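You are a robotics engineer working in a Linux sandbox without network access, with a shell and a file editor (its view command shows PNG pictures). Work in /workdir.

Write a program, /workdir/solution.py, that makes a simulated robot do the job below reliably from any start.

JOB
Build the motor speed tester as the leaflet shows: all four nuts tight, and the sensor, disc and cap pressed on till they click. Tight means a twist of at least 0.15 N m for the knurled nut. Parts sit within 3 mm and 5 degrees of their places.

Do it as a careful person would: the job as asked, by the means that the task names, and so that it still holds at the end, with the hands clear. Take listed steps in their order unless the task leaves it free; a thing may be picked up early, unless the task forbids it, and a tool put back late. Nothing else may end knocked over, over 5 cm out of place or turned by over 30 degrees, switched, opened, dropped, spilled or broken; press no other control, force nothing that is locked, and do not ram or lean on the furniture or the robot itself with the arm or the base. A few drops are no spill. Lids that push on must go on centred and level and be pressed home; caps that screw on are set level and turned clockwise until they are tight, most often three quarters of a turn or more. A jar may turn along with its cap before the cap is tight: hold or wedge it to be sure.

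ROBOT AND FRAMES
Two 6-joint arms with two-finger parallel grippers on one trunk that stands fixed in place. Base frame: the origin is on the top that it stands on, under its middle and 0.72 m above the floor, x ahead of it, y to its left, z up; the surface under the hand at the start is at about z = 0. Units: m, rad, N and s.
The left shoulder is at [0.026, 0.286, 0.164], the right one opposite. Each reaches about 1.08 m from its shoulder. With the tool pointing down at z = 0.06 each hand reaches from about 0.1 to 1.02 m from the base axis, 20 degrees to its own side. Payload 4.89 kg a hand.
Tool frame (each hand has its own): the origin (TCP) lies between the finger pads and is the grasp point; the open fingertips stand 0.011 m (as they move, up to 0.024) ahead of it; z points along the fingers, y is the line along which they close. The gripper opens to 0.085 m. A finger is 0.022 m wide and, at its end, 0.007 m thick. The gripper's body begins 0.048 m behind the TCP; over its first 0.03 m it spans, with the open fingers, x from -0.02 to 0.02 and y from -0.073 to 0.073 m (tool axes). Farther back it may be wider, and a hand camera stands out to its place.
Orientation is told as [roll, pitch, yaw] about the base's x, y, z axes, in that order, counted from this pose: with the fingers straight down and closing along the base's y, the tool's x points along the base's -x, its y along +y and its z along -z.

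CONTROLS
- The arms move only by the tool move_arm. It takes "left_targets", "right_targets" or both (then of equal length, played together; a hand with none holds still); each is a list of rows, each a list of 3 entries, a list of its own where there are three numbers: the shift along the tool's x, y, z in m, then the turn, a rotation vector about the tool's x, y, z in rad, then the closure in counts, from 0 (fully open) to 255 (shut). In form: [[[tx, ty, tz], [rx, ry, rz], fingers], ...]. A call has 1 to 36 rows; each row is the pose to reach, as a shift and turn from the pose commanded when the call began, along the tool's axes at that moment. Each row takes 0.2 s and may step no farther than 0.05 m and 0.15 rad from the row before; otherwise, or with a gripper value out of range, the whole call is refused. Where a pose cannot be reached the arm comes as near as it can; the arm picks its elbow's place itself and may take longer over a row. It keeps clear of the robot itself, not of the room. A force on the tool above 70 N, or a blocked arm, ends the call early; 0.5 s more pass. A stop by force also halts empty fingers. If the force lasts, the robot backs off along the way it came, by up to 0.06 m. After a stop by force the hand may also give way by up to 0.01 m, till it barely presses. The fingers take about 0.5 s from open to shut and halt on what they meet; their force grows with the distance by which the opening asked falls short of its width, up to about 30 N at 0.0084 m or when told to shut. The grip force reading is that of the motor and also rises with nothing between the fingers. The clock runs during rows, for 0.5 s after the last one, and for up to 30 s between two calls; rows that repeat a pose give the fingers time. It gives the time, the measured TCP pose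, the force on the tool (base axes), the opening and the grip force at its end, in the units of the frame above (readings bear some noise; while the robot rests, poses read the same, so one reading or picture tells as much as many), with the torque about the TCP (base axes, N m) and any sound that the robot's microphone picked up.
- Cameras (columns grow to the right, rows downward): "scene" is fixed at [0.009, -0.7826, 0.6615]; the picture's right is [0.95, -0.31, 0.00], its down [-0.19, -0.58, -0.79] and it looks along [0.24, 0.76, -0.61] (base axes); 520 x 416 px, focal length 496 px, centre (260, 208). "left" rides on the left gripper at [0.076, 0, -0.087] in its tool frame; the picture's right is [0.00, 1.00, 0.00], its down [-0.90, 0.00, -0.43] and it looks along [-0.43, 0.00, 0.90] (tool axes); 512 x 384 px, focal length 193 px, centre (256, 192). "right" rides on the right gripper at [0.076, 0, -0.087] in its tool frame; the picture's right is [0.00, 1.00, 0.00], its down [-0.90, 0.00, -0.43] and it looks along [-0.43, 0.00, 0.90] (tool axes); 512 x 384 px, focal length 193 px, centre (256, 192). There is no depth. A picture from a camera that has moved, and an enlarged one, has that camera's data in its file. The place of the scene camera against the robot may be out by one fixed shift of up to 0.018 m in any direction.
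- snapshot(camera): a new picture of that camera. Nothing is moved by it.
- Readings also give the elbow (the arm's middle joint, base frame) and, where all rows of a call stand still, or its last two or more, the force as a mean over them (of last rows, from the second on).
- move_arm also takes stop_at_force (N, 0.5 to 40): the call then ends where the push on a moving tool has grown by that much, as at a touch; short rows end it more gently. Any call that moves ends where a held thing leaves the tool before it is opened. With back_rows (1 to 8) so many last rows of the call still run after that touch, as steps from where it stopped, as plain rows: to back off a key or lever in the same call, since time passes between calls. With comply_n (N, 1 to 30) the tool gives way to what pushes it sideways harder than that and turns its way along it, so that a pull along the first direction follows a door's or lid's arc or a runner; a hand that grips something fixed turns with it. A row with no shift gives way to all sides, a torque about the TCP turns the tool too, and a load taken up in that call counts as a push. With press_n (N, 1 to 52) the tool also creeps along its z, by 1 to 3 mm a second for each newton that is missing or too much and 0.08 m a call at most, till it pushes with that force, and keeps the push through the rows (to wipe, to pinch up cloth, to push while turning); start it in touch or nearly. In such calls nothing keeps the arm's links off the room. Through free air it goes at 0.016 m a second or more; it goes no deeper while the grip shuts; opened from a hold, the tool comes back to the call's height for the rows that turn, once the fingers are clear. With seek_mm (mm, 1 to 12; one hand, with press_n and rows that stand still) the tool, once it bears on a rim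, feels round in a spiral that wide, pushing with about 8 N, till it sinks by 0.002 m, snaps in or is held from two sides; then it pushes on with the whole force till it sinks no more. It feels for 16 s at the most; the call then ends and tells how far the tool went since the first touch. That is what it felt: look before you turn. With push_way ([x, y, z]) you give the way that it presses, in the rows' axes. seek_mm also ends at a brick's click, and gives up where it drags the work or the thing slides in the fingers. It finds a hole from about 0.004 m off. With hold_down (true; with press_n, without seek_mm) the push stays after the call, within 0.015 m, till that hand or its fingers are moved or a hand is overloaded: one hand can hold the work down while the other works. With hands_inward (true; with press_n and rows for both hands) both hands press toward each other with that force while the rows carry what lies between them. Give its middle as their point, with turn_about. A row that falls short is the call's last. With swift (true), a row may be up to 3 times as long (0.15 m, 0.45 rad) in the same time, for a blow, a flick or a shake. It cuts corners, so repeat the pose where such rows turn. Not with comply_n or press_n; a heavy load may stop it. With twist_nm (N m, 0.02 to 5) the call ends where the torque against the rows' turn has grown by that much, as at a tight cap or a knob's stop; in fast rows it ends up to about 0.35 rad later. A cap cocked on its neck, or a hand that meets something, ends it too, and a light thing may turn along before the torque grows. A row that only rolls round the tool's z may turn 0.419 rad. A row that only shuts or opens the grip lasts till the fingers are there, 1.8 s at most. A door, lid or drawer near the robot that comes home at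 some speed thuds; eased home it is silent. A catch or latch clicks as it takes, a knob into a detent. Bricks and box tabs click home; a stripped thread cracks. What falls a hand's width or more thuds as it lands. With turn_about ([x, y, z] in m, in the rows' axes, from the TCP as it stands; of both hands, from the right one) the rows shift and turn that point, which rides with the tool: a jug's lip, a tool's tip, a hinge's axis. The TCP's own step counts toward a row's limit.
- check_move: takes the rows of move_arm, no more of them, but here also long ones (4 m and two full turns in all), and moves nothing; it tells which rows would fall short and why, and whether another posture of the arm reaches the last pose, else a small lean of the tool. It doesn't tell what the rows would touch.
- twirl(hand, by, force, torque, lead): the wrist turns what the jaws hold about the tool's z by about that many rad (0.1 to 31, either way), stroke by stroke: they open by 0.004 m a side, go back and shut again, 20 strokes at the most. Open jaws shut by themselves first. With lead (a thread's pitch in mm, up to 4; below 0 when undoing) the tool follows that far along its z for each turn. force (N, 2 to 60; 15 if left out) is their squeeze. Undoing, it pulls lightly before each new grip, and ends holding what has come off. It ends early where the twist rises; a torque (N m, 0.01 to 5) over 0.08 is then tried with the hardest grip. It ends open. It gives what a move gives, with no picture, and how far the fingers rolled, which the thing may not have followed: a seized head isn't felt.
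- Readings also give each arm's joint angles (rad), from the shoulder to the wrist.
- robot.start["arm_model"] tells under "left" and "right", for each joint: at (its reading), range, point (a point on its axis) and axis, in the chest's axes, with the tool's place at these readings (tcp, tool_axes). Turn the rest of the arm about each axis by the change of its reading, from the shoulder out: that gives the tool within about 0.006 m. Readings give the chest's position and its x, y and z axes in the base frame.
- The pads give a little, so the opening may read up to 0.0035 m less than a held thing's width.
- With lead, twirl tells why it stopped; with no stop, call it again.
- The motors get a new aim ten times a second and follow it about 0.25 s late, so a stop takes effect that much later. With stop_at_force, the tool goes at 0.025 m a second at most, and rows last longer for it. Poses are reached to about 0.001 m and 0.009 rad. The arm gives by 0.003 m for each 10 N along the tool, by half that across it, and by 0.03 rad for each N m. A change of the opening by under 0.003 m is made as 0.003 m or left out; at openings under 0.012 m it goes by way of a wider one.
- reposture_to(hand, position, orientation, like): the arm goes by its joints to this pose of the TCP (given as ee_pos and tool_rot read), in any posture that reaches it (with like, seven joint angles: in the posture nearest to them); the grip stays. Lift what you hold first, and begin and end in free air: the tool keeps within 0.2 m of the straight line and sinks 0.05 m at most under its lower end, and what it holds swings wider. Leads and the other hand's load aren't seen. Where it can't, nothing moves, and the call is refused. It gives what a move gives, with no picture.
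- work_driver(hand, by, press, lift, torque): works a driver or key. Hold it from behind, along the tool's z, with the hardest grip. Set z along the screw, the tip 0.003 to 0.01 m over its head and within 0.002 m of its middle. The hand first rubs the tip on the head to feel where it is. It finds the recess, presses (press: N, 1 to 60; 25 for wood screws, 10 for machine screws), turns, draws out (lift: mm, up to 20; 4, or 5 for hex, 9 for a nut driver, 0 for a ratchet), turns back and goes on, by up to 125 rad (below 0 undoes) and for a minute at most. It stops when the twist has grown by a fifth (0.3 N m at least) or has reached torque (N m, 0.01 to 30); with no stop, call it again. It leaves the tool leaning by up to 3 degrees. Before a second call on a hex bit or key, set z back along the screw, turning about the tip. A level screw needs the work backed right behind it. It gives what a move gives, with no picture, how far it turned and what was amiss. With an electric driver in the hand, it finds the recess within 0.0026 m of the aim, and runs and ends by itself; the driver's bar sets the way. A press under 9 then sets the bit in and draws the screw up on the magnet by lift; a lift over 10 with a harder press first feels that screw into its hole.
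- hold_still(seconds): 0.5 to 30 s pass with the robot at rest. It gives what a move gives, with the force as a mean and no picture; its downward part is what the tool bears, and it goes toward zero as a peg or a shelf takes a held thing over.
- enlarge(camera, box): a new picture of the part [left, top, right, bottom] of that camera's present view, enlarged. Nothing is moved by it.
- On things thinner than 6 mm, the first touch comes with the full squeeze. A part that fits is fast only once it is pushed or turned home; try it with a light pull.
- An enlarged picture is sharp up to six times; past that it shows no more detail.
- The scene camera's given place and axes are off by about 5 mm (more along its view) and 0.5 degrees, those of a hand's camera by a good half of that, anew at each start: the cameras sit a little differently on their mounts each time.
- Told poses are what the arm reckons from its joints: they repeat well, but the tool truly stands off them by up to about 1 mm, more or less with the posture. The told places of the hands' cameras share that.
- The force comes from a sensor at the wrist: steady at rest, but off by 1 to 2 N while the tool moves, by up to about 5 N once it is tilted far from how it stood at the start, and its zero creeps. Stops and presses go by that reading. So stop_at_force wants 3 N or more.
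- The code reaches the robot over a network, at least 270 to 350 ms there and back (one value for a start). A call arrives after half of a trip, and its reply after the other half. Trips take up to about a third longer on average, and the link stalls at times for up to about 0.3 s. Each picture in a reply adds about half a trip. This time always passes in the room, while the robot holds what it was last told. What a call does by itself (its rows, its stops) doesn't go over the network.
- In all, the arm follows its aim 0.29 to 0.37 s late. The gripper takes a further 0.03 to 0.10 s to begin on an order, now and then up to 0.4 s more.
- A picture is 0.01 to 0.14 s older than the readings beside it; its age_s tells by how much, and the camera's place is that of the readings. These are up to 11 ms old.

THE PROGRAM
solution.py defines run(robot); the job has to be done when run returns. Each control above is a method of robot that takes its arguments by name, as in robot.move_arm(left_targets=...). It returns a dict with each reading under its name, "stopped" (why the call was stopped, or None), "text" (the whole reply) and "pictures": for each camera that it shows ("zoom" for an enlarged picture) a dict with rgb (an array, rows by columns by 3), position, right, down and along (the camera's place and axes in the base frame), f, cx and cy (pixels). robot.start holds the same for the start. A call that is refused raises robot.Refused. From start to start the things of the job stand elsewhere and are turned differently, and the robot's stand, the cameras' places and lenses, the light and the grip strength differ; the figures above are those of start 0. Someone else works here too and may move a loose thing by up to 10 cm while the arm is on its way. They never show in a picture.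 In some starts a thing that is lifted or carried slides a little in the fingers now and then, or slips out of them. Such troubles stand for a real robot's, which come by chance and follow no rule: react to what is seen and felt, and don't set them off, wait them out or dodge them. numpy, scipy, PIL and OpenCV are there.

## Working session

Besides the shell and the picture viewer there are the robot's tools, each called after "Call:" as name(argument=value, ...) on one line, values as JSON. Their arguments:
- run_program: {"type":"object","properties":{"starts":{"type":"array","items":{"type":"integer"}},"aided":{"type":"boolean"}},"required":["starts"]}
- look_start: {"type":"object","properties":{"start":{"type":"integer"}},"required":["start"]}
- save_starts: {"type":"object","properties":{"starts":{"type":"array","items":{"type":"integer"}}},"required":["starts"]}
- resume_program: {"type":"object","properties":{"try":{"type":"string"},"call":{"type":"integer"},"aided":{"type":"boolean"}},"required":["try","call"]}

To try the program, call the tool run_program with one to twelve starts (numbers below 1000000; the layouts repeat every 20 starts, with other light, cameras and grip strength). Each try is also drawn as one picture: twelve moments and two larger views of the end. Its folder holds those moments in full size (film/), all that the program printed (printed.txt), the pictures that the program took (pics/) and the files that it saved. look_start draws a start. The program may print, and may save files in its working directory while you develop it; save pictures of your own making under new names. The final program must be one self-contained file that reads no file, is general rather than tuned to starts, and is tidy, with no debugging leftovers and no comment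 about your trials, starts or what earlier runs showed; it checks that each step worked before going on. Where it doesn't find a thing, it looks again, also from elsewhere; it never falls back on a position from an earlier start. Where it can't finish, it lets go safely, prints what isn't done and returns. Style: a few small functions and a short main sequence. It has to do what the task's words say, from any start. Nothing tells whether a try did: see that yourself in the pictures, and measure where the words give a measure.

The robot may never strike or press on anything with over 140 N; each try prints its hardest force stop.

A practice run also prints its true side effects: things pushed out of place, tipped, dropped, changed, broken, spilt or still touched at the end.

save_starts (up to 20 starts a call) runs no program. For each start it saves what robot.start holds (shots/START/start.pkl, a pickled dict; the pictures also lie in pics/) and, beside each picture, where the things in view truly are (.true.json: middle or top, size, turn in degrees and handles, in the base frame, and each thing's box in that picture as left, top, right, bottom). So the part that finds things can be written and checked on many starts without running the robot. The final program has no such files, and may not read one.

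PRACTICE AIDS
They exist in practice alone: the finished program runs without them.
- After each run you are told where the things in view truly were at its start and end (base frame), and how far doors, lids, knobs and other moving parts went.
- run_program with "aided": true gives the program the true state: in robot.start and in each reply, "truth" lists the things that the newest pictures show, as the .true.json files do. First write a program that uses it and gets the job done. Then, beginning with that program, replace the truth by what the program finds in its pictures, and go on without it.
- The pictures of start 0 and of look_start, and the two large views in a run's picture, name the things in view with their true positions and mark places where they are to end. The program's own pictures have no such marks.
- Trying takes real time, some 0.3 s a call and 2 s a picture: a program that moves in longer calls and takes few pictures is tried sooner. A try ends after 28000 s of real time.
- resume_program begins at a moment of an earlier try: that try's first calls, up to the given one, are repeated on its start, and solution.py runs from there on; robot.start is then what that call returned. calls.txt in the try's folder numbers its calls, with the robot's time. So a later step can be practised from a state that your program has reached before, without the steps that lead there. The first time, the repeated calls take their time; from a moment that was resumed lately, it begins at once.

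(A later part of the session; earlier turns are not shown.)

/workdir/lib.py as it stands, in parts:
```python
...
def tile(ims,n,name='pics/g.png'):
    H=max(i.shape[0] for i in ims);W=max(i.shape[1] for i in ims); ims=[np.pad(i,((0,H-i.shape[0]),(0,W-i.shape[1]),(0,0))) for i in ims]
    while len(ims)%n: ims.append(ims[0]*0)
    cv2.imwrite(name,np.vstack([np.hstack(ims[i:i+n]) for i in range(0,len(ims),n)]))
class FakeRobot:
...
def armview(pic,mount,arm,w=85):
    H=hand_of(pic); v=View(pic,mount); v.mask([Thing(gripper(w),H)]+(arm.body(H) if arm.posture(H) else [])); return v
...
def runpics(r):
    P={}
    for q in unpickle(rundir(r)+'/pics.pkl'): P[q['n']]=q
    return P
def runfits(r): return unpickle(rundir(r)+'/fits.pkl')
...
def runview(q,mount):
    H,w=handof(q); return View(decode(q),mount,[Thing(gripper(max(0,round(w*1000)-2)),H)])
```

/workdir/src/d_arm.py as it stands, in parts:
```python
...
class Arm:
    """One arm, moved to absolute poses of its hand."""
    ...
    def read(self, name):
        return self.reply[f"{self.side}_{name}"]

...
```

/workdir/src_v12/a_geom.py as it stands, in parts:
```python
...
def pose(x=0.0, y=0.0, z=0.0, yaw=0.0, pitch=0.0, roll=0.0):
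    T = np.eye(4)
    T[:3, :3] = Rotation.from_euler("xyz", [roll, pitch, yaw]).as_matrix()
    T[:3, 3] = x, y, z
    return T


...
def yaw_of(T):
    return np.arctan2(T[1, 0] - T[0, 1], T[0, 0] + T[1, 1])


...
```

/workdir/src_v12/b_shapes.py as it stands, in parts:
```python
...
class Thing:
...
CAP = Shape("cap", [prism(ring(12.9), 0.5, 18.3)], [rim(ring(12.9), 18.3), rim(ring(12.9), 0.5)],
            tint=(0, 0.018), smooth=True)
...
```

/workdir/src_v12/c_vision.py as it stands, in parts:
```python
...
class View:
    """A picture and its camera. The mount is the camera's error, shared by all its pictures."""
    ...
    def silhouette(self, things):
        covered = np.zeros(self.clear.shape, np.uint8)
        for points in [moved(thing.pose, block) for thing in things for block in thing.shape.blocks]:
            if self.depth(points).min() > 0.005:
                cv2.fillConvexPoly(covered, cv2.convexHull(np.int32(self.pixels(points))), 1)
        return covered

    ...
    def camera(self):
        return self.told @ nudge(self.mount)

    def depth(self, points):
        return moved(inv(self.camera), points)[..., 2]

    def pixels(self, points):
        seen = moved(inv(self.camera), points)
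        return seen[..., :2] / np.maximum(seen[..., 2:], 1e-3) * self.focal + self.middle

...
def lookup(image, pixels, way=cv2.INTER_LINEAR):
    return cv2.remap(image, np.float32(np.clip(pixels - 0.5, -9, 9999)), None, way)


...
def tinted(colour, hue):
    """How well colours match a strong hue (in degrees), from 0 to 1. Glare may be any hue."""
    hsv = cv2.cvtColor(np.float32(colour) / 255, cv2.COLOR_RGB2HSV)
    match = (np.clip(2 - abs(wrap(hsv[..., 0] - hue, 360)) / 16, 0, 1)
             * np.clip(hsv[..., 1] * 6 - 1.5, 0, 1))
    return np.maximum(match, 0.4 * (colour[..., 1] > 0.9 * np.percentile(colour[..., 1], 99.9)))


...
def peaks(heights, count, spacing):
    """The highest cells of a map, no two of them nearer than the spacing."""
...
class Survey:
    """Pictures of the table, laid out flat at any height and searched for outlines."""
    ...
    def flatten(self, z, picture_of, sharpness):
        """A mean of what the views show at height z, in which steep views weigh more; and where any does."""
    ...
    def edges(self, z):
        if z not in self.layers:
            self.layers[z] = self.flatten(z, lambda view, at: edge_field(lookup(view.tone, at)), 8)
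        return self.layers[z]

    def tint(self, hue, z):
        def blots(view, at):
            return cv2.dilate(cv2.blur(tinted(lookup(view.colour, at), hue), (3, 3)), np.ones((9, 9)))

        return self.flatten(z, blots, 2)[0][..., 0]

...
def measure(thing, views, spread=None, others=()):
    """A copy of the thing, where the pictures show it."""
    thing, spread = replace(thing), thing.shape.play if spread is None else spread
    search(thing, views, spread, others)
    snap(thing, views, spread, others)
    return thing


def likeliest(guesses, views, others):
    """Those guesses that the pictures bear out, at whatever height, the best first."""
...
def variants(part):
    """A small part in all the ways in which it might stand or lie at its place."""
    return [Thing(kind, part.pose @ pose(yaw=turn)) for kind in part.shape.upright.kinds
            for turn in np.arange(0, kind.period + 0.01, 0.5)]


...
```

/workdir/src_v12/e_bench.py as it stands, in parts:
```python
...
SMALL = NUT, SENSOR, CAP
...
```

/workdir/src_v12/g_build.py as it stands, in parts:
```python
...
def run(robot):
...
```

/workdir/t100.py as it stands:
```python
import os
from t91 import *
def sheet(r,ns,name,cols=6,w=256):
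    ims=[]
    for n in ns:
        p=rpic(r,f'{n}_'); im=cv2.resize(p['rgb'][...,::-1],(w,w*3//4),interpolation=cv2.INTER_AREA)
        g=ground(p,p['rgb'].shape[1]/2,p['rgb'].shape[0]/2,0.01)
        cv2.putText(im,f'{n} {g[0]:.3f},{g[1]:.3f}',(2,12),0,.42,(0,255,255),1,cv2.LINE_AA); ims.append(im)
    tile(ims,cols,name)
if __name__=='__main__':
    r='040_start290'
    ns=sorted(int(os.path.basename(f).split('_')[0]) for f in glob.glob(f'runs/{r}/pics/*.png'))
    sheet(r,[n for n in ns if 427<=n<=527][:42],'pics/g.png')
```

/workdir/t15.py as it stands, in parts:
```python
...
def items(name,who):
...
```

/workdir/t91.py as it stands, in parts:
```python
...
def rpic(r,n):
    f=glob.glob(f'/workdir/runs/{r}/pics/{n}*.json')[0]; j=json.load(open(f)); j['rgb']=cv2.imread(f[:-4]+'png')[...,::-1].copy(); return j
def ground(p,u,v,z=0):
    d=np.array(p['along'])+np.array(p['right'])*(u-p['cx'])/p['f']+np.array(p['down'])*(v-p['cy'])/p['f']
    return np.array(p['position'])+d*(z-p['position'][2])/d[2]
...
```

```bash
cd /workdir && cat > t101.py <<'E'
from t100 import *
r='040_start290'; arm=Arm(FakeRobot(290),'left')
groups=[[5, 8, 10], [47, 50, 52, 55, 57, 60], [78, 80, 83, 85, 88, 90], [445, 447, 449, 451, 453, 455], [530, 532, 534, 536, 538, 540]]
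marks=1.0; ims=[]; old={s:1.0 for s in SMALL}
for g in groups:
    views=[armview(rpic(r,f'{n:03d}_left'),np.zeros(6),arm,85 if n<100 else 10) for n in g]
    s=Survey(views,0.504)
    fresh = cv2.GaussianBlur(np.linalg.norm(s.edges(0.0)[0], axis=2) * (1 - marks), (0, 0), 4)
    print(g,[(s.grid[at].round(3).tolist(),round(float(fresh[at]),2)) for at in peaks(fresh,12,0.06)])
    marks=np.minimum(marks,s.marks())
    col=s.flatten(0.01,lambda v,at:lookup(v.colour,at),8)[0]
    row=[np.uint8(col[...,::-1]).copy(), np.uint8(np.dstack([fresh*400]*3).clip(0,255))]
    for sh in SMALL:
        t,seen=s.flatten(0.012,lambda v,at:tinted(lookup(v.colour,at),sh.tint[0]),8); t=t[...,0]
        f=cv2.GaussianBlur(t*(1-old[sh]),(0,0),3)
        print('  ',sh.name,[(s.grid[at].round(3).tolist(),round(float(f[at]),2)) for at in peaks(f,5,0.06)])
        old[sh]=np.minimum(old[sh],cv2.dilate(np.where(seen,t,1).astype(np.float32),np.ones((5,5))))
    row.append(np.uint8(np.dstack([f*400]*3).clip(0,255)))
    ims+=row
tile(ims[-6:],3)
E
python3 t101.py
```

```text
[5, 8, 10] [([-0.04, -0.096], 0.0), ([0.022, -0.096], 0.0), ([0.084, -0.096], 0.0), ([0.146, -0.096], 0.0), ([0.208, -0.096], 0.0), ([0.27, -0.096], 0.0), ([0.332, -0.096], 0.0), ([0.394, -0.096], 0.0), ([0.456, -0.096], 0.0), ([0.518, -0.096], 0.0), ([0.58, -0.096], 0.0), ([0.642, -0.096], 0.0)]
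   nut [([-0.04, -0.096], 0.0), ([0.022, -0.096], 0.0), ([0.084, -0.096], 0.0), ([0.146, -0.096], 0.0), ([0.208, -0.096], 0.0)]
   sensor [([-0.04, -0.096], 0.0), ([0.022, -0.096], 0.0), ([0.084, -0.096], 0.0), ([0.146, -0.096], 0.0), ([0.208, -0.096], 0.0)]
   cap [([-0.04, -0.096], 0.0), ([0.022, -0.096], 0.0), ([0.084, -0.096], 0.0), ([0.146, -0.096], 0.0), ([0.208, -0.096], 0.0)]
[47, 50, 52, 55, 57, 60] [([0.698, 0.264], 0.65), ([0.698, 0.198], 0.6), ([0.698, 0.582], 0.57), ([0.658, 0.884], 0.54), ([0.638, 0.202], 0.52), ([0.698, 0.436], 0.49), ([0.608, 0.77], 0.46), ([0.636, 0.288], 0.44), ([0.698, 0.374], 0.4), ([0.656, 0.0], 0.39), ([0.668, 0.146], 0.38), ([0.342, 0.306], 0.37)]
   nut [([0.15, 0.612], 0.38), ([0.092, 0.592], 0.37), ([0.692, 0.412], 0.34), ([0.138, 0.552], 0.29), ([0.614, 0.054], 0.28)]
   sensor [([0.67, 0.612], 0.39), ([0.15, 0.612], 0.38), ([0.092, 0.592], 0.37), ([0.692, 0.412], 0.34), ([0.138, 0.552], 0.29)]
   cap [([0.15, 0.612], 0.38), ([0.092, 0.592], 0.37), ([0.692, 0.412], 0.34), ([0.138, 0.552], 0.29), ([0.614, 0.054], 0.28)]
[78, 80, 83, 85, 88, 90] [([0.652, 0.204], 0.75), ([0.65, 0.272], 0.71), ([0.68, 0.406], 0.64), ([0.606, 0.742], 0.62), ([0.608, 0.656], 0.62), ([0.684, 0.954], 0.6), ([0.594, 0.038], 0.56), ([0.61, 0.884], 0.56), ([0.4, 0.408], 0.55), ([0.672, 0.89], 0.54), ([0.592, 0.21], 0.54), ([0.678, 0.672], 0.54)]
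   nut [([0.112, 0.126], 0.4), ([0.142, 0.612], 0.38), ([0.086, 0.59], 0.37), ([0.09, 0.07], 0.34), ([0.172, 0.514], 0.33)]
   sensor [([0.112, 0.126], 0.4), ([0.142, 0.612], 0.38), ([0.086, 0.59], 0.37), ([0.09, 0.07], 0.34), ([0.608, 0.402], 0.25)]
   cap [([0.112, 0.126], 0.4), ([0.142, 0.612], 0.38), ([0.086, 0.59], 0.37), ([0.09, 0.07], 0.34), ([0.608, 0.402], 0.25)]
[445, 447, 449, 451, 453, 455] [([0.482, 0.388], 0.7), ([0.614, 0.7], 0.67), ([0.698, 0.362], 0.64), ([0.698, 0.656], 0.64), ([0.612, 0.598], 0.61), ([0.39, 0.458], 0.55), ([0.488, 0.5], 0.54), ([0.698, 0.462], 0.51), ([0.668, -0.096], 0.51), ([0.276, 0.054], 0.51), ([0.64, 0.424], 0.47), ([0.324, 0.526], 0.47)]
   nut [([0.384, 0.582], 0.53), ([0.358, 0.358], 0.4), ([0.698, 0.442], 0.4), ([0.698, 0.286], 0.4), ([0.148, 0.614], 0.38)]
   sensor [([0.684, 0.752], 0.42), ([0.698, 0.442], 0.4), ([0.698, 0.286], 0.4), ([0.148, 0.614], 0.38), ([0.092, 0.592], 0.38)]
   cap [([0.26, 0.064], 0.96), ([0.668, 0.46], 0.63), ([0.698, 0.286], 0.4), ([0.698, 0.394], 0.4), ([0.148, 0.614], 0.38)]
[530, 532, 534, 536, 538, 540] [([0.698, 0.806], 0.72), ([0.698, 0.322], 0.71), ([0.482, 0.386], 0.68), ([0.63, 1.102], 0.65), ([0.684, 0.664], 0.62), ([0.486, 0.502], 0.6), ([0.252, 0.052], 0.58), ([0.658, 0.002], 0.55), ([0.584, 0.75], 0.55), ([0.662, -0.096], 0.53), ([0.638, 0.064], 0.51), ([0.642, 0.884], 0.51)]
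   nut [([0.344, 0.37], 0.5), ([0.37, 0.592], 0.47), ([0.658, 0.03], 0.46), ([0.698, 0.3], 0.4), ([0.698, 0.542], 0.4)]
   sensor [([0.67, 0.504], 0.43), ([0.698, 0.3], 0.4), ([0.122, 0.604], 0.4), ([0.698, 0.376], 0.4), ([0.676, 0.598], 0.39)]
   cap [([0.26, 0.064], 0.96), ([0.698, 0.442], 0.57), ([0.698, 0.3], 0.4), ([0.698, 0.542], 0.4), ([0.122, 0.604], 0.4)]
```

View /workdir/pics/g.png

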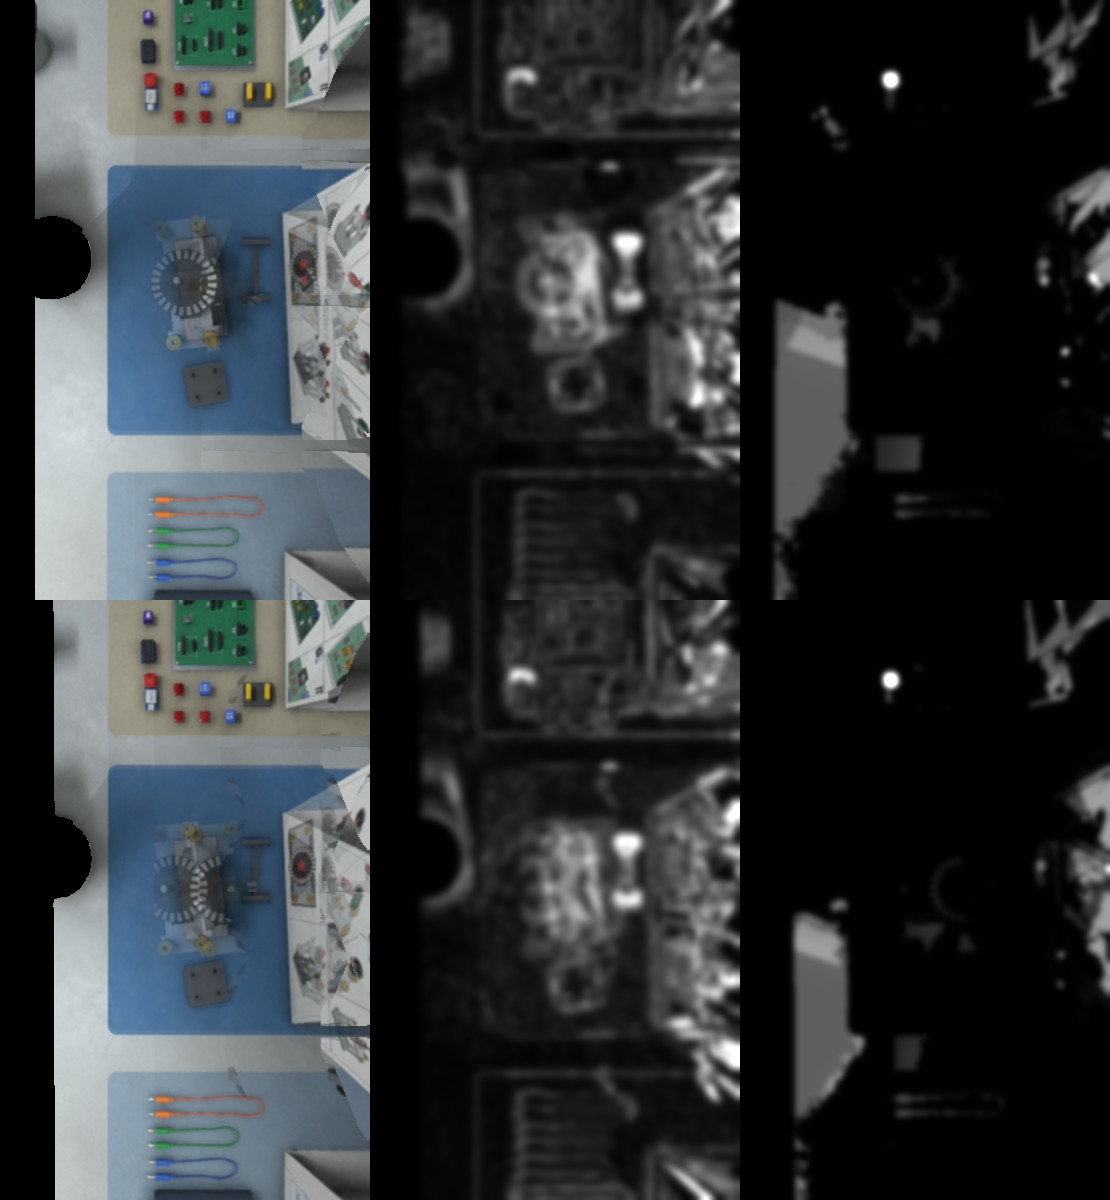

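```bash
cd /workdir && cat mkres.py; echo ------; cat x_res.py | cut -c1-200; echo ------; cat dev.py | cut -c1-220; grep -c "RECOG .* cap" runs/*/log.txt | grep -v ":0"
```

```text
import base64,sys
b=lambda r,n: base64.b64encode(open(f'/workdir/runs/{r}/state_{n}.z','rb').read()).decode()
open('x_res.py','w').write(f'''
_ST={{'left':(353,'{b("032_start234",295)}'),'right':(149,'{b("033_start257",135)}')}}
def _run(robot):
    global _RESUME
    side='left' if robot.start['left_ee_pos'][0]>.15 and robot.start['left_opening']<.07 else 'right'
    _RESUME=_ST[side]
    b=Bench(robot); b.arm.aim=b.arm.hand; b.arm.opening=.04; b.idle.aim=b.idle.hand; b.mount[:]=0
    b.scenery[1]=Thing(TRUNK,pose())
    b.arm.straight(raised(b.arm.aim,.02)); b.calibrate_on(b.deck()); b.go(b.viewpoint(b.deck())); b.follow_tester()
    b.loose=[t for t in b.loose if t.shape is not NUT]
    _fa=Bench.find_all
    Bench.find_all=lambda s,shape,fell:(p for p in _fa(s,shape,fell) if p.pose[0,3]<.1 or side=='left')
    if side=='right': Bench.find_all=lambda s,shape,fell:filter(None,s.runaways(shape))
    step=STEPS[0]
    for mishaps in range(1,4):
        try:
            (get_ready(b,step,mishaps) if mishaps==1 or b.held else back_off(b)); fetch(b,step,True); print('FETCHED',_fmt(b.source)); put_down(b); break
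        except (Failed,robot.Refused) as e: print('ERR',e)
    withdraw(b)
''')
------

_ST={'left':(353,'eJzsvQucZEV1+H97e3ZnNSuzGKMohFl/GsVExrVZ24ng9gBRVGB5qD/9GY28dhwUdlcWFAw4vRBB/K+iyZiHMUIS8zaK8Zf4hO2VGEzMiMZHfEV65aeoMWwTkjhIM/2/99atW+ecOlW3bk93z65VVR/Ynu66955b51vnnjr1uM2xd585HqVpb/
def _run(robot):
    global _RESUME
    side='left' if robot.start['left_ee_pos'][0]>.15 and robot.start['left_opening']<.07 else 'right'
    _RESUME=_ST[side]
    b=Bench(robot); b.arm.aim=b.arm.hand; b.arm.opening=.04; b.idle.aim=b.idle.hand; b.mount[:]=0
    b.scenery[1]=Thing(TRUNK,pose())
    b.arm.straight(raised(b.arm.aim,.02)); b.calibrate_on(b.deck()); b.go(b.viewpoint(b.deck())); b.follow_tester()
    b.loose=[t for t in b.loose if t.shape is not NUT]
    _fa=Bench.find_all
    Bench.find_all=lambda s,shape,fell:(p for p in _fa(s,shape,fell) if p.pose[0,3]<.1 or side=='left')
    if side=='right': Bench.find_all=lambda s,shape,fell:filter(None,s.runaways(shape))
    step=STEPS[0]
    for mishaps in range(1,4):
        try:
            (get_ready(b,step,mishaps) if mishaps==1 or b.held else back_off(b)); fetch(b,step,True); print('FETCHED',_fmt(b.source)); put_down(b); break
        except (Failed,robot.Refused) as e: print('ERR',e)
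    withdraw(b)
------


# ---------------------------------------------------------------- development only
import resource as _res, pickle as _pk, time as _time, traceback as _tb, sys as _sys
_R=[None]
def _fmt(x):
    if isinstance(x,Thing):
        P=x.pose; return f"<{x.shape.name} {(P[:3,3]*1000).round(1).tolist()} yaw{np.degrees(yaw_of(P)):.1f} tilt{np.degrees(tilt_of(P)):.1f} s{x.score:.2f}>"
    if isinstance(x,np.ndarray): return str(x.round(4).tolist())
    return str(x)
class _Logged:
    def __init__(s, robot):
        s._r=robot; s.start=robot.start; s.Refused=robot.Refused; s._n=0; s._f=open('log.txt','w'); s.truth=robot.start.get('truth'); s.last=None
    def note(s,*a):
        print('##',*map(_fmt,a),file=s._f,flush=True)
    def __getattr__(s,name):
        fn=getattr(s._r,name)
        def call(**kw):
            s._n+=1
            short={k:(f'{len(v)} rows last {np.round(v[-1][0],4).tolist()} {np.round(v[-1][1],3).tolist()} {v[-1][2]}' if k.endswith('targets') else v) for k,v in kw.items()}
            st=[f.name for f in _tb.extract_stack()[:-1] if f.name not in('w','run','call','follow','<module>','<listcomp>') and 'solution' in f.filename]
            print(f'[{s._n}] {name} {short} <{"/".join(st[-3:])}> cpu={_time.process_time():.0f} rss={_res.getrusage(0).ru_maxrss//1024}',file=s._f)
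            try: r=fn(**kw)
            except Exception as e:
                print('   EXC',e,file=s._f,flush=True); raise
            side=next((k[:-8] for k in kw if k.endswith('_targets')),kw.get('hand'))
            skip=('joint angles','elbow','chest')+(('left_' if side=='right' else 'right_',) if side else ())
            if name not in('snapshot','enlarge'): print('    '+' | '.join(l for l in r['text'].split('\n') if l and not any(k in l for k in skip)).replace(f'{side}_',''),file=s._f,flush=True)
            for k,p in r.get('pictures',{}).items():
                q={a:b for a,b in p.items()}; q['rgb']=cv2.imencode('.jpg',p['rgb'][...,::-1],[1,97])[1]; q['n']=s._n; q['kind']=k; q['truth']=r.get('truth'); q['hand']=s.last
                with open('pics.pkl','ab') as f: _pk.dump(q,f)
            if 'left_ee_pos' in r: s.last={k:v for k,v in r.items() if k.startswith(('left_','right_'))}
            if r.get('truth'): s.truth=r['truth']
            return r
        return call
_vinit=View.__init__
def _vi(s,picture,mount,cover=()):
    _vinit(s,picture,mount,cover); s.n=_R[0]._n if _R[0] else 0
View.__init__=_vi
_measure=measure
def measure(thing,views,spread=None,others=()):
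    r=_measure(thing,views,spread,others)
    if _QUIET is not None: _QUIET.append(r)
    elif thing.shape is not LEAFLET:
        d=step_to(thing.pose@thing.pivot,r.pose@thing.pivot)
        _R[0].note('M',_sys._getframe(2 if _sys._getframe(1).f_code.co_name=='spot' else 1).f_code.co_name,[v.n for v in views],r,'d',(d[:3]*1000).round(1),np.degrees(d[3:]).round(1))
        with open('fits.pkl','ab') as f: _pk.dump(dict(who=_sys._getframe(1).f_code.co_name,n=[v.n for v in views],name=_KN.get(thing.shape,thing.shape.name),before=thing.pose,pose=r.pose,pivot=thing.pivot,score=r.score,
    return r
_cal=calibrate
def calibrate(thing,views):
    _cal(thing,views); _R[0].note('CAL',thing,(views[0].mount*1000).round(1))
_km=key_merits
def key_merits(thing,views):
    r=_km(thing,views); _R[0].note('KEY',thing.shape.name,np.sort(r[1])[::-1][:3].round(2)); return r
def _finit(s,*a):
    Exception.__init__(s,*a); _R[0].note('FAILED',*a)
Failed.__init__=_finit
class _P(_pk.Pickler):
    def persistent_id(s,o):
        if isinstance(o,Shape) and o.name!='hand': return ('shape',next(k for k,v in globals().items() if v is o))
        if isinstance(o,_Logged): return ('robot',)
        if isinstance(o,(Bench,Arm,Thing,View)) and False: return None
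        if isinstance(o,type) and o.__module__==__name__: return ('cls',o.__name__)
        if isinstance(o,Survey):
            e,seen=o.edges(0.0); return ('survey',o.grid[0,0],o.grid.shape,np.packbits(seen&(np.linalg.norm(cv2.blur(e,(2,2)),axis=2)<.4)))
class _U(_pk.Unpickler):
    def persistent_load(s,p):
        if p[0]=='shape': return globals()[p[1]]
        if p[0]=='cls': return globals()[p[1]]
        if p[0]=='survey':
            o=Survey([],0); n,m,_=p[2]; o.grid=p[1]+CELL*np.dstack(np.meshgrid(np.arange(m),np.arange(n))); o.layers[0.0]=np.zeros((n,m,2),np.float32),np.unpackbits(p[3])[:n*m].reshape(n,m)>0; return o
        return _R[0] if p[0]=='robot' else None
def _state(bench):
    import copy
    b=copy.copy(bench); b.view=None; b.marks=np.float16(b.marks).round(1); b.arm=copy.copy(b.arm); b.idle=copy.copy(b.idle); b.arm.reply=b.idle.reply=None
    b.lens=copy.copy(b.lens); b.lens.colour=b.lens.tone=b.lens.field=None; b.lens.clear=np.uint8(b.lens.clear)
    import io,zlib
    h=io.BytesIO(); _P(h).dump(b); open(f'state_{_R[0]._n}.z','wb').write(zlib.compress(h.getvalue()))
_fit=fit
def fit(bench,step,again):
    _R[0].note('STEP',len(bench.tester),step.shape.name,'after call',_R[0]._n,'t',bench.arm.reply['time']); _state(bench)
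    if _STOP and len(bench.tester)>=_STOP: raise _Stop
    return _fit(bench,step,again)
class _Stop(Exception): pass
_STOP=None
_ts=Bench.take_stock
def _ts2(s):
    _ts(s); _R[0].note('STOCK',*[f'{t.shape.name[:5]}({t.pose[0,3]*1000:.0f},{t.pose[1,3]*1000:.0f}){t.score:.2f}' for t in s.loose if t.shape is not POST])
Bench.take_stock=_ts2
_RESUME=None
_Bench=Bench
_binit=Bench.__init__
def _bi(s,robot):
    if _RESUME is None: return _binit(s,robot)
    import io,zlib,base64
    b=_U(io.BytesIO(zlib.decompress(base64.b64decode(_RESUME[1])))).load(); robot._n=_RESUME[0]
    b.arm.reply=b.idle.reply=robot.start; robot.last={k:v for k,v in robot.start.items() if k.startswith(('left_','right_'))}
    s.__dict__.update(b.__dict__); s.__dict__.setdefault('rounds',1); s.__dict__.setdefault('tried',[]); STEPS[:]=STEPS[len(s.tester)-1:]
    s.survey.candidates=lambda *a:[]
Bench.__init__=_bi
_run=run
def run(robot):
    _R[0]=_Logged(robot)
    with suppress(_Stop): _run(_R[0])
_KN={v:k for k,v in list(globals().items()) if isinstance(v,Fallen)}
def _fmt(x,_f=_fmt): return _f(x).replace(x.shape.name,_KN[x.shape]) if isinstance(x,Thing) and x.shape in _KN else _f(x)
_rec=Bench.recognise
def _rec2(s,shape,place):
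    global _QUIET
    _QUIET=[]
    try: r=_rec(s,shape,place)
    finally: q,_QUIET=_QUIET,None
    _R[0].note('RECOG',_R[0]._n,shape.name,(place[:2,3]*1000).round(),r,[(_KN.get(t.shape,'UP'),round(float(t.score),2)) for t in sorted(q,key=lambda t:-t.score)[:3]]); return r
Bench.recognise=_rec2
_QUIET=None
_pd=put_down
def put_down(bench,keep_free=()):
    r=_pd(bench,keep_free); _R[0].note('PUT',r); return r
runs/024_start102/log.txt:8
runs/024_start103/log.txt:4
runs/024_start107/log.txt:9
runs/024_start108/log.txt:2
runs/024_start111/log.txt:4
runs/024_start113/log.txt:8
runs/024_start114/log.txt:2
runs/024_start118/log.txt:1
runs/027_start149/log.txt:4
runs/027_start154/log.txt:9
```

```bash
cd /workdir && cat > t102.py <<'E'
from t100 import *
from multiprocessing import Pool
KN={v:k for k,v in SH.items()}
def stat(v,t):
    inside=cv2.erode(v.silhouette([t]),np.ones((15,15)))
    a=cv2.mean(np.linalg.norm(v.field,axis=2),inside)[0]
    red=np.log(v.colour[...,0]+20)
    b=cv2.mean(abs(cv2.GaussianBlur(red,(0,0),1.5)-cv2.GaussianBlur(red,(0,0),5)),inside)[0]
    return round(a,2),round(b,3)
def job(run):
    r=run[5:]; out=[]
    L=open(run+'/log.txt').read()
    C=re.findall(r'## RECOG (\d+) cap \[.*?\] <(\w+) \[(.*?)\] yaw(\S+) tilt\S+ s(\S+)>',L)
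    U=re.findall(r'## M inspect \[(\d+)\] <(cap|CAP\w*) \[(.*?)\] yaw(\S+) tilt\S+ s(\S+)>',L)
    if not C and not U: return out
    P=runpics(r); m=[x for x in runfits(r) if x['mount'].any()][-1]['mount']
    for i,(n,k,p,y,s) in enumerate(C+U):
        n=int(n); t=Thing(SH[k],pose(*np.array(eval(p))/1000,np.radians(float(y))))
        if n not in P or float(s)<.5: continue
        out.append((r,n,k,s,p,[stat(runview(P[j],m),t) for j in ((n-2,n) if i<len(C) and n-2 in P else (n,))]))
    return out
def job2(ns):
    vs=[View(rpic('040_start290',f'{n}_'),np.zeros(6)) for n in ns]
    p=rpic('040_start290',f'{ns[0]}_'); g=ground(p,p['rgb'].shape[1]/2,p['rgb'].shape[0]/2,0.012)
    f=likeliest(variants(Thing(CAP,pose(g[0],g[1]))),vs,[])
    return ns,f and (KN[f[0].shape],round(f[0].score,2),[stat(v,f[0]) for v in vs])
with Pool(4) as p:
    for o in p.imap(job2,[(492,494),(496,498),(504,506),(520,523),(634,636),(819,821),(886,888),(948,950)]): print(o,flush=True)
    for o in p.imap(job,sorted(glob.glob('runs/024*')+glob.glob('runs/027*')+glob.glob('runs/03[23]*'))):
        for x in o: print(*x,flush=True)
E
time python3 t102.py
```

```text
((492, 494), ('CAP_DOWN', np.float64(0.6), [(0.66, 0.121), (0.66, 0.096)]))
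((496, 498), ('CAP_DOWN', np.float64(0.58), [(0.6, 0.11), (0.64, 0.096)]))
((504, 506), ('CAP_DOWN', np.float64(0.56), [(0.65, 0.12), (0.66, 0.093)]))
((520, 523), ('CAP_DOWN', np.float64(0.62), [(0.66, 0.12), (0.67, 0.098)]))
((634, 636), ('CAP_DOWN', np.float64(0.56), [(0.66, 0.121), (0.66, 0.102)]))
((819, 821), ('CAP_DOWN', np.float64(0.53), [(0.67, 0.103), (0.63, 0.063)]))
((886, 888), ('CAP_DOWN', np.float64(0.56), [(0.65, 0.118), (0.66, 0.094)]))
((948, 950), ('CAP_DOWN', np.float64(0.53), [(0.66, 0.122), (0.66, 0.094)]))
024_start100 28 cap 0.97 151.0, -287.7, 0.0 [(0.07, 0.009)]
024_start100 134 cap 1.00 225.6, -174.5, 0.0 [(0.06, 0.011)]
024_start102 57 cap 1.00 351.3, -212.6, 4.8 [(0.0, 0.0), (0.64, 0.204)]
024_start102 61 cap 1.00 351.2, -212.4, 4.3 [(0.23, 0.056), (0.66, 0.192)]
024_start102 79 CAP_DOWN 0.78 344.0, -23.9, 0.0 [(0.2, 0.014), (0.38, 0.031)]
024_start102 111 CAP_DOWN 0.76 357.8, -11.0, 0.0 [(0.1, 0.01), (0.21, 0.034)]
024_start102 129 CAP_DOWN 0.76 359.1, -8.3, 0.0 [(0.12, 0.014), (0.23, 0.035)]
024_start102 147 CAP_DOWN 0.74 357.8, -6.9, 0.0 [(0.11, 0.013), (0.24, 0.033)]
024_start102 28 cap 0.95 437.8, -401.6, 0.0 [(0.05, 0.006)]
024_start102 59 cap 0.83 351.2, -212.3, 4.8 [(0.23, 0.056)]
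024_start102 63 cap 0.89 351.3, -212.6, 4.3 [(0.23, 0.053)]
024_start102 77 CAP_DOWN 0.76 343.5, -23.1, 0.0 [(0.19, 0.01)]
024_start102 81 CAP_DOWN 0.77 343.4, -22.8, 0.0 [(0.18, 0.01)]
024_start102 95 cap 0.95 314.8, 20.0, 0.0 [(0.23, 0.052)]
024_start102 109 CAP_DOWN 0.73 357.4, -11.0, 0.0 [(0.11, 0.013)]
024_start102 113 CAP_DOWN 0.73 357.9, -10.8, 0.0 [(0.1, 0.01)]
024_start102 127 CAP_DOWN 0.73 359.4, -8.2, 0.0 [(0.11, 0.011)]
024_start102 131 CAP_DOWN 0.78 360.0, -8.0, 0.0 [(0.1, 0.01)]
024_start102 145 CAP_DOWN 0.77 358.3, -7.0, 0.0 [(0.1, 0.011)]
024_start102 149 CAP_DOWN 0.74 358.4, -6.8, 0.0 [(0.1, 0.01)]
024_start103 171 cap 1.00 260.0, -301.1, -0.8 [(0.0, 0.0), (0.1, 0.025)]
024_start103 198 cap 1.00 185.4, -237.0, 0.0 [(0.0, 0.0), (0.07, 0.018)]
024_start103 142 cap 1.00 490.7, -426.6, 0.0 [(0.08, 0.009)]
024_start103 173 cap 1.00 260.3, -301.2, -0.8 [(0.07, 0.01)]
024_start103 200 cap 1.00 185.4, -237.1, 0.0 [(0.07, 0.01)]
024_start103 214 cap 1.00 375.9, -210.8, 0.0 [(0.08, 0.01)]
024_start104 28 cap 1.00 127.6, -307.3, 0.0 [(0.26, 0.009)]
024_start104 117 cap 1.00 315.3, -249.3, 0.0 [(0.16, 0.011)]
024_start107 370 CAP_DOWN 0.73 512.1, -279.6, 10.4 [(0.0, 0.0), (0.54, 0.062)]
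024_start107 374 CAP_DOWN 0.69 515.5, -278.9, 0.0 [(0.25, 0.014), (0.43, 0.037)]
024_start107 378 CAP_DOWN 0.71 516.1, -280.7, 0.0 [(0.3, 0.041), (0.54, 0.076)]
024_start107 382 CAP_DOWN 0.68 515.8, -279.0, 0.0 [(0.23, 0.011), (0.46, 0.036)]
024_start107 327 cap 1.00 204.4, -237.9, 0.0 [(0.1, 0.01)]
024_start107 341 cap 1.00 271.7, -216.2, 0.0 [(0.1, 0.011)]
024_start107 372 CAP_DOWN 0.77 515.0, -278.9, 10.4 [(0.27, 0.017)]
024_start107 376 CAP_DOWN 0.64 515.6, -279.0, 0.0 [(0.24, 0.012)]
024_start107 380 CAP_DOWN 0.53 518.4, -281.2, 0.0 [(0.29, 0.035)]
024_start107 384 CAP_DOWN 0.71 516.1, -279.0, 0.0 [(0.24, 0.011)]
024_start108 124 cap 1.00 348.2, -225.8, 13.5 [(0.27, 0.041), (0.16, 0.032)]
024_start108 92 cap 0.97 379.3, -389.3, 0.0 [(0.12, 0.008)]
024_start108 126 cap 0.97 348.1, -225.5, 13.5 [(0.12, 0.011)]
024_start108 140 cap 1.00 314.7, -281.0, 0.0 [(0.1, 0.011)]
024_start111 261 cap 0.89 313.9, 84.1, 0.5 [(0.0, 0.0), (0.58, 0.191)]
024_start111 286 cap 1.00 313.5, 83.6, 4.5 [(0.0, 0.0), (0.6, 0.182)]
024_start111 311 cap 1.00 313.6, 83.7, 4.1 [(0.0, 0.0), (0.63, 0.18)]
024_start111 329 CAP_DOWN 0.77 253.4, 121.7, 2.7 [(0.23, 0.013), (0.36, 0.032)]
024_start111 232 cap 1.00 562.6, -368.6, 0.0 [(0.17, 0.009)]
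024_start111 263 cap 1.00 313.7, 84.0, 0.5 [(0.3, 0.05)]
024_start111 288 cap 0.95 313.4, 83.7, 4.5 [(0.31, 0.052)]
024_start111 313 cap 0.94 313.4, 83.9, 4.1 [(0.31, 0.052)]
024_start111 327 CAP_DOWN 0.80 253.8, 122.3, 0.0 [(0.22, 0.011)]
024_start111 331 CAP_DOWN 0.74 253.8, 121.9, 2.7 [(0.22, 0.012)]
024_start113 57 cap 0.95 179.7, 65.3, -0.8 [(0.0, 0.0), (0.67, 0.175)]
024_start113 82 cap 1.00 179.7, 65.3, -0.1 [(0.0, 0.0), (0.65, 0.176)]
024_start113 107 cap 0.95 179.5, 65.0, 0.0 [(0.0, 0.0), (0.65, 0.174)]
024_start113 125 CAP_DOWN 0.77 148.0, 209.7, 0.0 [(0.17, 0.009), (0.37, 0.024)]
024_start113 143 CAP_DOWN 0.76 150.4, 209.5, 0.0 [(0.17, 0.009), (0.39, 0.024)]
024_start113 161 CAP_DOWN 0.77 151.1, 209.8, 0.0 [(0.18, 0.009), (0.39, 0.026)]
024_start113 179 CAP_DOWN 0.73 151.3, 209.1, 0.0 [(0.18, 0.01), (0.37, 0.026)]
024_start113 197 CAP_DOWN 0.78 151.2, 209.0, 0.0 [(0.18, 0.009), (0.4, 0.025)]
024_start113 28 cap 0.97 457.6, -394.2, 0.0 [(0.07, 0.008)]
024_start113 59 cap 1.00 179.3, 65.0, -0.8 [(0.22, 0.046)]
024_start113 84 cap 0.94 179.5, 65.1, -0.1 [(0.22, 0.046)]
024_start113 109 cap 0.97 179.5, 65.1, 0.0 [(0.22, 0.046)]
024_start113 123 CAP_DOWN 0.78 148.1, 209.9, 0.0 [(0.16, 0.009)]
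024_start113 127 CAP_DOWN 0.77 148.4, 210.0, 0.0 [(0.17, 0.009)]
024_start113 141 CAP_DOWN 0.77 150.5, 209.4, 0.0 [(0.17, 0.009)]
024_start113 145 CAP_DOWN 0.82 150.6, 209.4, 0.0 [(0.17, 0.009)]
024_start113 159 CAP_DOWN 0.78 151.2, 210.1, 0.0 [(0.17, 0.009)]
024_start113 163 CAP_DOWN 0.78 151.0, 210.0, 0.0 [(0.17, 0.009)]
024_start113 177 CAP_DOWN 0.78 151.7, 209.4, 0.0 [(0.16, 0.009)]
024_start113 181 CAP_DOWN 0.78 151.3, 209.3, 0.0 [(0.17, 0.009)]
024_start113 195 CAP_DOWN 0.76 151.5, 209.3, 0.0 [(0.16, 0.009)]
024_start113 199 CAP_DOWN 0.77 151.6, 209.0, 0.0 [(0.17, 0.009)]
024_start114 73 cap 0.95 495.1, 390.1, 0.0 [(0.69, 0.099), (0.08, 0.024)]
024_start114 42 cap 1.00 377.3, 236.4, 0.0 [(0.06, 0.009)]
024_start114 75 cap 1.00 494.9, 390.0, 0.0 [(0.07, 0.011)]
024_start118 221 cap 1.00 291.4, 5.1, -1.6 [(0.18, 0.061), (0.14, 0.037)]
024_start118 194 cap 1.00 447.7, -311.8, 0.0 [(0.09, 0.01)]
024_start118 223 cap 1.00 290.9, 5.3, -1.6 [(0.08, 0.009)]
024_start118 237 cap 1.00 300.5, 125.3, 0.0 [(0.08, 0.01)]
027_start146 75 cap 0.94 198.6, 414.2, 0.0 [(0.08, 0.01)]
027_start146 1104 cap 1.00 419.6, 384.4, 0.0 [(0.08, 0.01)]
027_start146 1122 cap 1.00 315.9, 520.9, 146.7 [(0.07, 0.009)]
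027_start149 776 CAP_DOWN 0.64 336.4, -268.4, 0.0 [(0.23, 0.017), (0.2, 0.015)]
027_start149 797 CAP_DOWN 0.65 404.0, -288.4, 0.0 [(0.23, 0.019), (0.22, 0.014)]
027_start149 721 cap 1.00 167.4, -275.3, 0.0 [(0.06, 0.009)]
027_start149 736 cap 0.97 330.9, -302.7, 0.0 [(0.06, 0.01)]
027_start149 763 cap 0.62 313.8, -140.8, 142.8 [(0.26, 0.05)]
027_start149 765 cap 0.81 313.1, -140.9, 129.5 [(0.23, 0.056)]
027_start149 791 CAP_DOWN 0.80 404.0, -288.3, 0.0 [(0.19, 0.012)]
027_start149 812 cap 1.00 406.2, -305.2, 0.0 [(0.06, 0.01)]
027_start149 830 cap 0.97 313.0, -140.8, 146.8 [(0.05, 0.008)]
027_start154 834 CAP_DOWN 0.71 376.8, 241.2, 0.0 [(0.22, 0.013), (0.24, 0.012)]
027_start154 779 cap 1.00 377.0, 237.3, 0.0 [(0.08, 0.008)]
027_start154 806 cap 0.91 352.7, 487.7, 127.0 [(0.25, 0.051)]
027_start154 848 cap 1.00 344.6, 303.6, 0.0 [(0.09, 0.01)]
027_start154 866 cap 0.97 352.5, 487.2, 146.8 [(0.08, 0.008)]
032_start221 402 cap 1.00 386.8, 209.1, 0.0 [(0.07, 0.007)]
032_start221 420 cap 0.97 313.6, 510.6, 147.2 [(0.07, 0.009)]
032_start222 317 cap 0.97 439.4, -403.3, 0.0 [(0.14, 0.008)]
032_start222 335 cap 1.00 252.4, -87.9, 146.8 [(0.13, 0.009)]
032_start225 67 cap 1.00 188.7, 317.2, 0.0 [(0.07, 0.01)]
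032_start225 398 cap 0.94 210.3, 176.3, 0.0 [(0.06, 0.007)]
032_start225 416 cap 1.00 341.3, 465.1, 147.0 [(0.06, 0.008)]
032_start226 67 cap 0.97 199.1, 415.0, 0.0 [(0.1, 0.01)]
032_start226 379 cap 1.00 464.0, 320.8, 0.0 [(0.07, 0.01)]
032_start226 397 cap 1.00 314.9, 519.2, 147.0 [(0.07, 0.008)]
032_start230 372 cap 1.00 111.0, 223.5, 0.0 [(0.06, 0.007)]
032_start230 386 cap 0.97 149.8, 145.0, 0.0 [(0.05, 0.007)]
032_start230 404 cap 0.94 359.5, 481.0, 146.7 [(0.05, 0.008)]
032_start232 426 cap 1.00 388.9, 298.6, 0.0 [(0.15, 0.01)]
032_start232 444 cap 1.00 363.3, 519.1, 146.8 [(0.17, 0.009)]
032_start234 387 cap 0.97 377.2, 237.3, 0.0 [(0.1, 0.01)]
032_start234 405 cap 1.00 350.5, 486.9, 146.7 [(0.14, 0.01)]
032_start235 30 cap 0.97 198.4, -434.6, 0.0 [(0.1, 0.01)]
032_start235 341 cap 1.00 406.6, -304.5, 0.0 [(0.06, 0.01)]
032_start235 359 cap 0.95 338.1, -130.3, 146.4 [(0.06, 0.009)]
032_start236 336 cap 1.00 156.3, -242.6, 0.0 [(0.07, 0.01)]
032_start236 350 cap 1.00 374.5, -259.3, 0.0 [(0.07, 0.01)]
032_start236 368 cap 1.00 225.1, -86.0, 146.9 [(0.06, 0.009)]
032_start239 475 cap 1.00 365.3, 314.1, 0.0 [(0.14, 0.008)]
032_start239 493 cap 0.97 340.6, 612.6, 146.8 [(0.13, 0.009)]
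033_start240 28 cap 1.00 149.0, -287.2, 0.0 [(0.16, 0.008)]
033_start240 337 cap 1.00 223.8, -174.4, 0.0 [(0.12, 0.012)]
033_start240 355 cap 0.97 166.0, 122.7, 146.8 [(0.12, 0.01)]
033_start243 430 cap 1.00 489.3, -425.7, 0.0 [(0.16, 0.01)]
033_start243 448 cap 1.00 215.9, -85.7, 146.7 [(0.16, 0.01)]
033_start244 28 cap 1.00 125.6, -307.0, 0.0 [(0.25, 0.009)]
033_start244 387 cap 1.00 313.7, -239.3, 0.0 [(0.17, 0.012)]
033_start244 405 cap 1.00 172.1, -156.1, 147.0 [(0.16, 0.01)]
033_start247 582 cap 1.00 203.6, -237.4, 0.0 [(0.17, 0.012)]
033_start247 596 cap 1.00 253.8, -185.3, 0.0 [(0.14, 0.011)]
033_start247 614 cap 1.00 360.9, -123.4, 146.6 [(0.14, 0.01)]
033_start248 377 cap 1.00 381.3, -387.9, 0.0 [(0.1, 0.008)]
033_start248 395 cap 0.97 375.7, -126.3, 146.6 [(0.11, 0.01)]
033_start249 411 cap 1.00 166.9, -275.5, 0.0 [(0.07, 0.009)]
033_start249 425 cap 1.00 271.7, -220.1, 0.0 [(0.07, 0.01)]
033_start249 443 cap 1.00 350.4, -129.6, 146.7 [(0.06, 0.009)]
033_start251 310 cap 1.00 565.1, -367.0, 0.0 [(0.16, 0.009)]
033_start251 328 cap 1.00 189.3, -117.6, 147.2 [(0.12, 0.009)]
033_start253 405 cap 1.00 457.5, -395.0, 0.0 [(0.1, 0.008)]
033_start253 423 cap 1.00 327.7, -116.4, 146.6 [(0.08, 0.009)]
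033_start257 321 cap 1.00 476.7, -339.6, 0.0 [(0.15, 0.009)]
033_start257 339 cap 0.97 311.0, -156.8, 146.6 [(0.13, 0.01)]
033_start258 316 cap 1.00 447.3, -312.9, 0.0 [(0.07, 0.01)]
033_start258 334 cap 1.00 349.4, -91.6, 146.3 [(0.05, 0.008)]
real	0m18.224s
user	0m30.377s
sys	0m4.094s
```

```bash
cd /workdir && cat > t103.py <<'E'
from t100 import *
KN={v:k for k,v in SH.items()}
r='040_start290'; ims=[]; V=[]
c=np.array([0.259,0.066,0.015])
for f in sorted(glob.glob(f'runs/{r}/pics/*zoom.json')):
    n=os.path.basename(f)[:3]
    if int(n)<450: continue
    p=rpic(r,n); v=View(p,np.zeros(6)); u=v.pixels(c); s=v.focal/v.depth(c)
    if s*.018<u[0]<p['rgb'].shape[1]-s*.018 and s*.018<u[1]<p['rgb'].shape[0]-s*.018:
        print(n,round(s/1000,1),v.camera[:3,3]); V.append(v)
        ims.append(cv2.resize(cv2.getRectSubPix(p['rgb'][...,::-1].copy(),(int(s*.07),)*2,tuple(map(float,u))),(300,300),interpolation=cv2.INTER_CUBIC))
tile(ims[:10],5)
for vs in V[:1],V[2:3],V[-1:],[V[0],V[2]]:
    f=[measure(g,vs,np.maximum(g.shape.play,[0,0,.006,0,0,0])) for g in variants(Thing(CAP,pose(*c[:2])))]
    print([(KN[t.shape],round(t.score,2),t.pose[:3,3].round(3).tolist(),round(np.degrees(yaw_of(t.pose)))) for t in sorted(f,key=lambda t:-t.score)[:3]])
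E
python3 t103.py
```

```text
490 1.8 [0.3448 0.151  0.2592]
502 1.8 [0.3456 0.1514 0.2587]
514 1.6 [0.2949 0.1513 0.2589]
548 1.7 [0.2597 0.0884 0.2587]
550 5.0 [0.2612 0.114  0.2586]
552 5.0 [0.2156 0.056  0.2582]
585 1.6 [0.2928 0.1509 0.2587]
600 1.6 [0.2929 0.1506 0.2593]
614 1.8 [0.3449 0.1495 0.2593]
628 1.7 [0.2932 0.0951 0.2594]
691 1.6 [0.2925 0.151  0.2589]
707 1.6 [0.2932 0.1507 0.2595]
721 1.8 [0.3447 0.149  0.2589]
735 1.7 [0.2929 0.0961 0.2588]
793 1.6 [0.2226 0.0891 0.2592]
795 4.9 [0.255  0.1149 0.2587]
797 4.8 [0.2111 0.056  0.2594]
809 1.8 [0.3455 0.1496 0.2594]
850 1.6 [0.2206 0.0886 0.259 ]
852 5.0 [0.2574 0.1141 0.2589]
854 5.0 [0.2126 0.0558 0.2591]
880 1.8 [0.3456 0.1492 0.2584]
942 1.6 [0.2932 0.1492 0.2594]
[('CAP_DOWN', np.float64(0.59), [0.257, 0.062, -0.006], -105), ('CAP_DOWN', np.float64(0.58), [0.257, 0.062, -0.006], -105), ('CAP_DOWN', np.float64(0.58), [0.257, 0.062, -0.006], -105)]
[('CAP_DOWN', np.float64(0.7), [0.259, 0.065, 0.001], -99), ('CAP_DOWN', np.float64(0.7), [0.259, 0.065, 0.001], -99), ('CAP_DOWN', np.float64(0.69), [0.259, 0.065, 0.001], -98)]
[('CAP_DOWN', np.float64(0.68), [0.259, 0.065, 0.001], -98), ('CAP_DOWN', np.float64(0.67), [0.259, 0.065, 0.001], -98), ('CAP_DOWN', np.float64(0.66), [0.259, 0.065, 0.001], -98)]
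[('CAP_DOWN', np.float64(0.57), [0.259, 0.064, -0.002], -101), ('CAP_DOWN', np.float64(0.56), [0.259, 0.064, -0.002], -101), ('CAP_DOWN', np.float64(0.56), [0.259, 0.064, -0.002], 79)]
```

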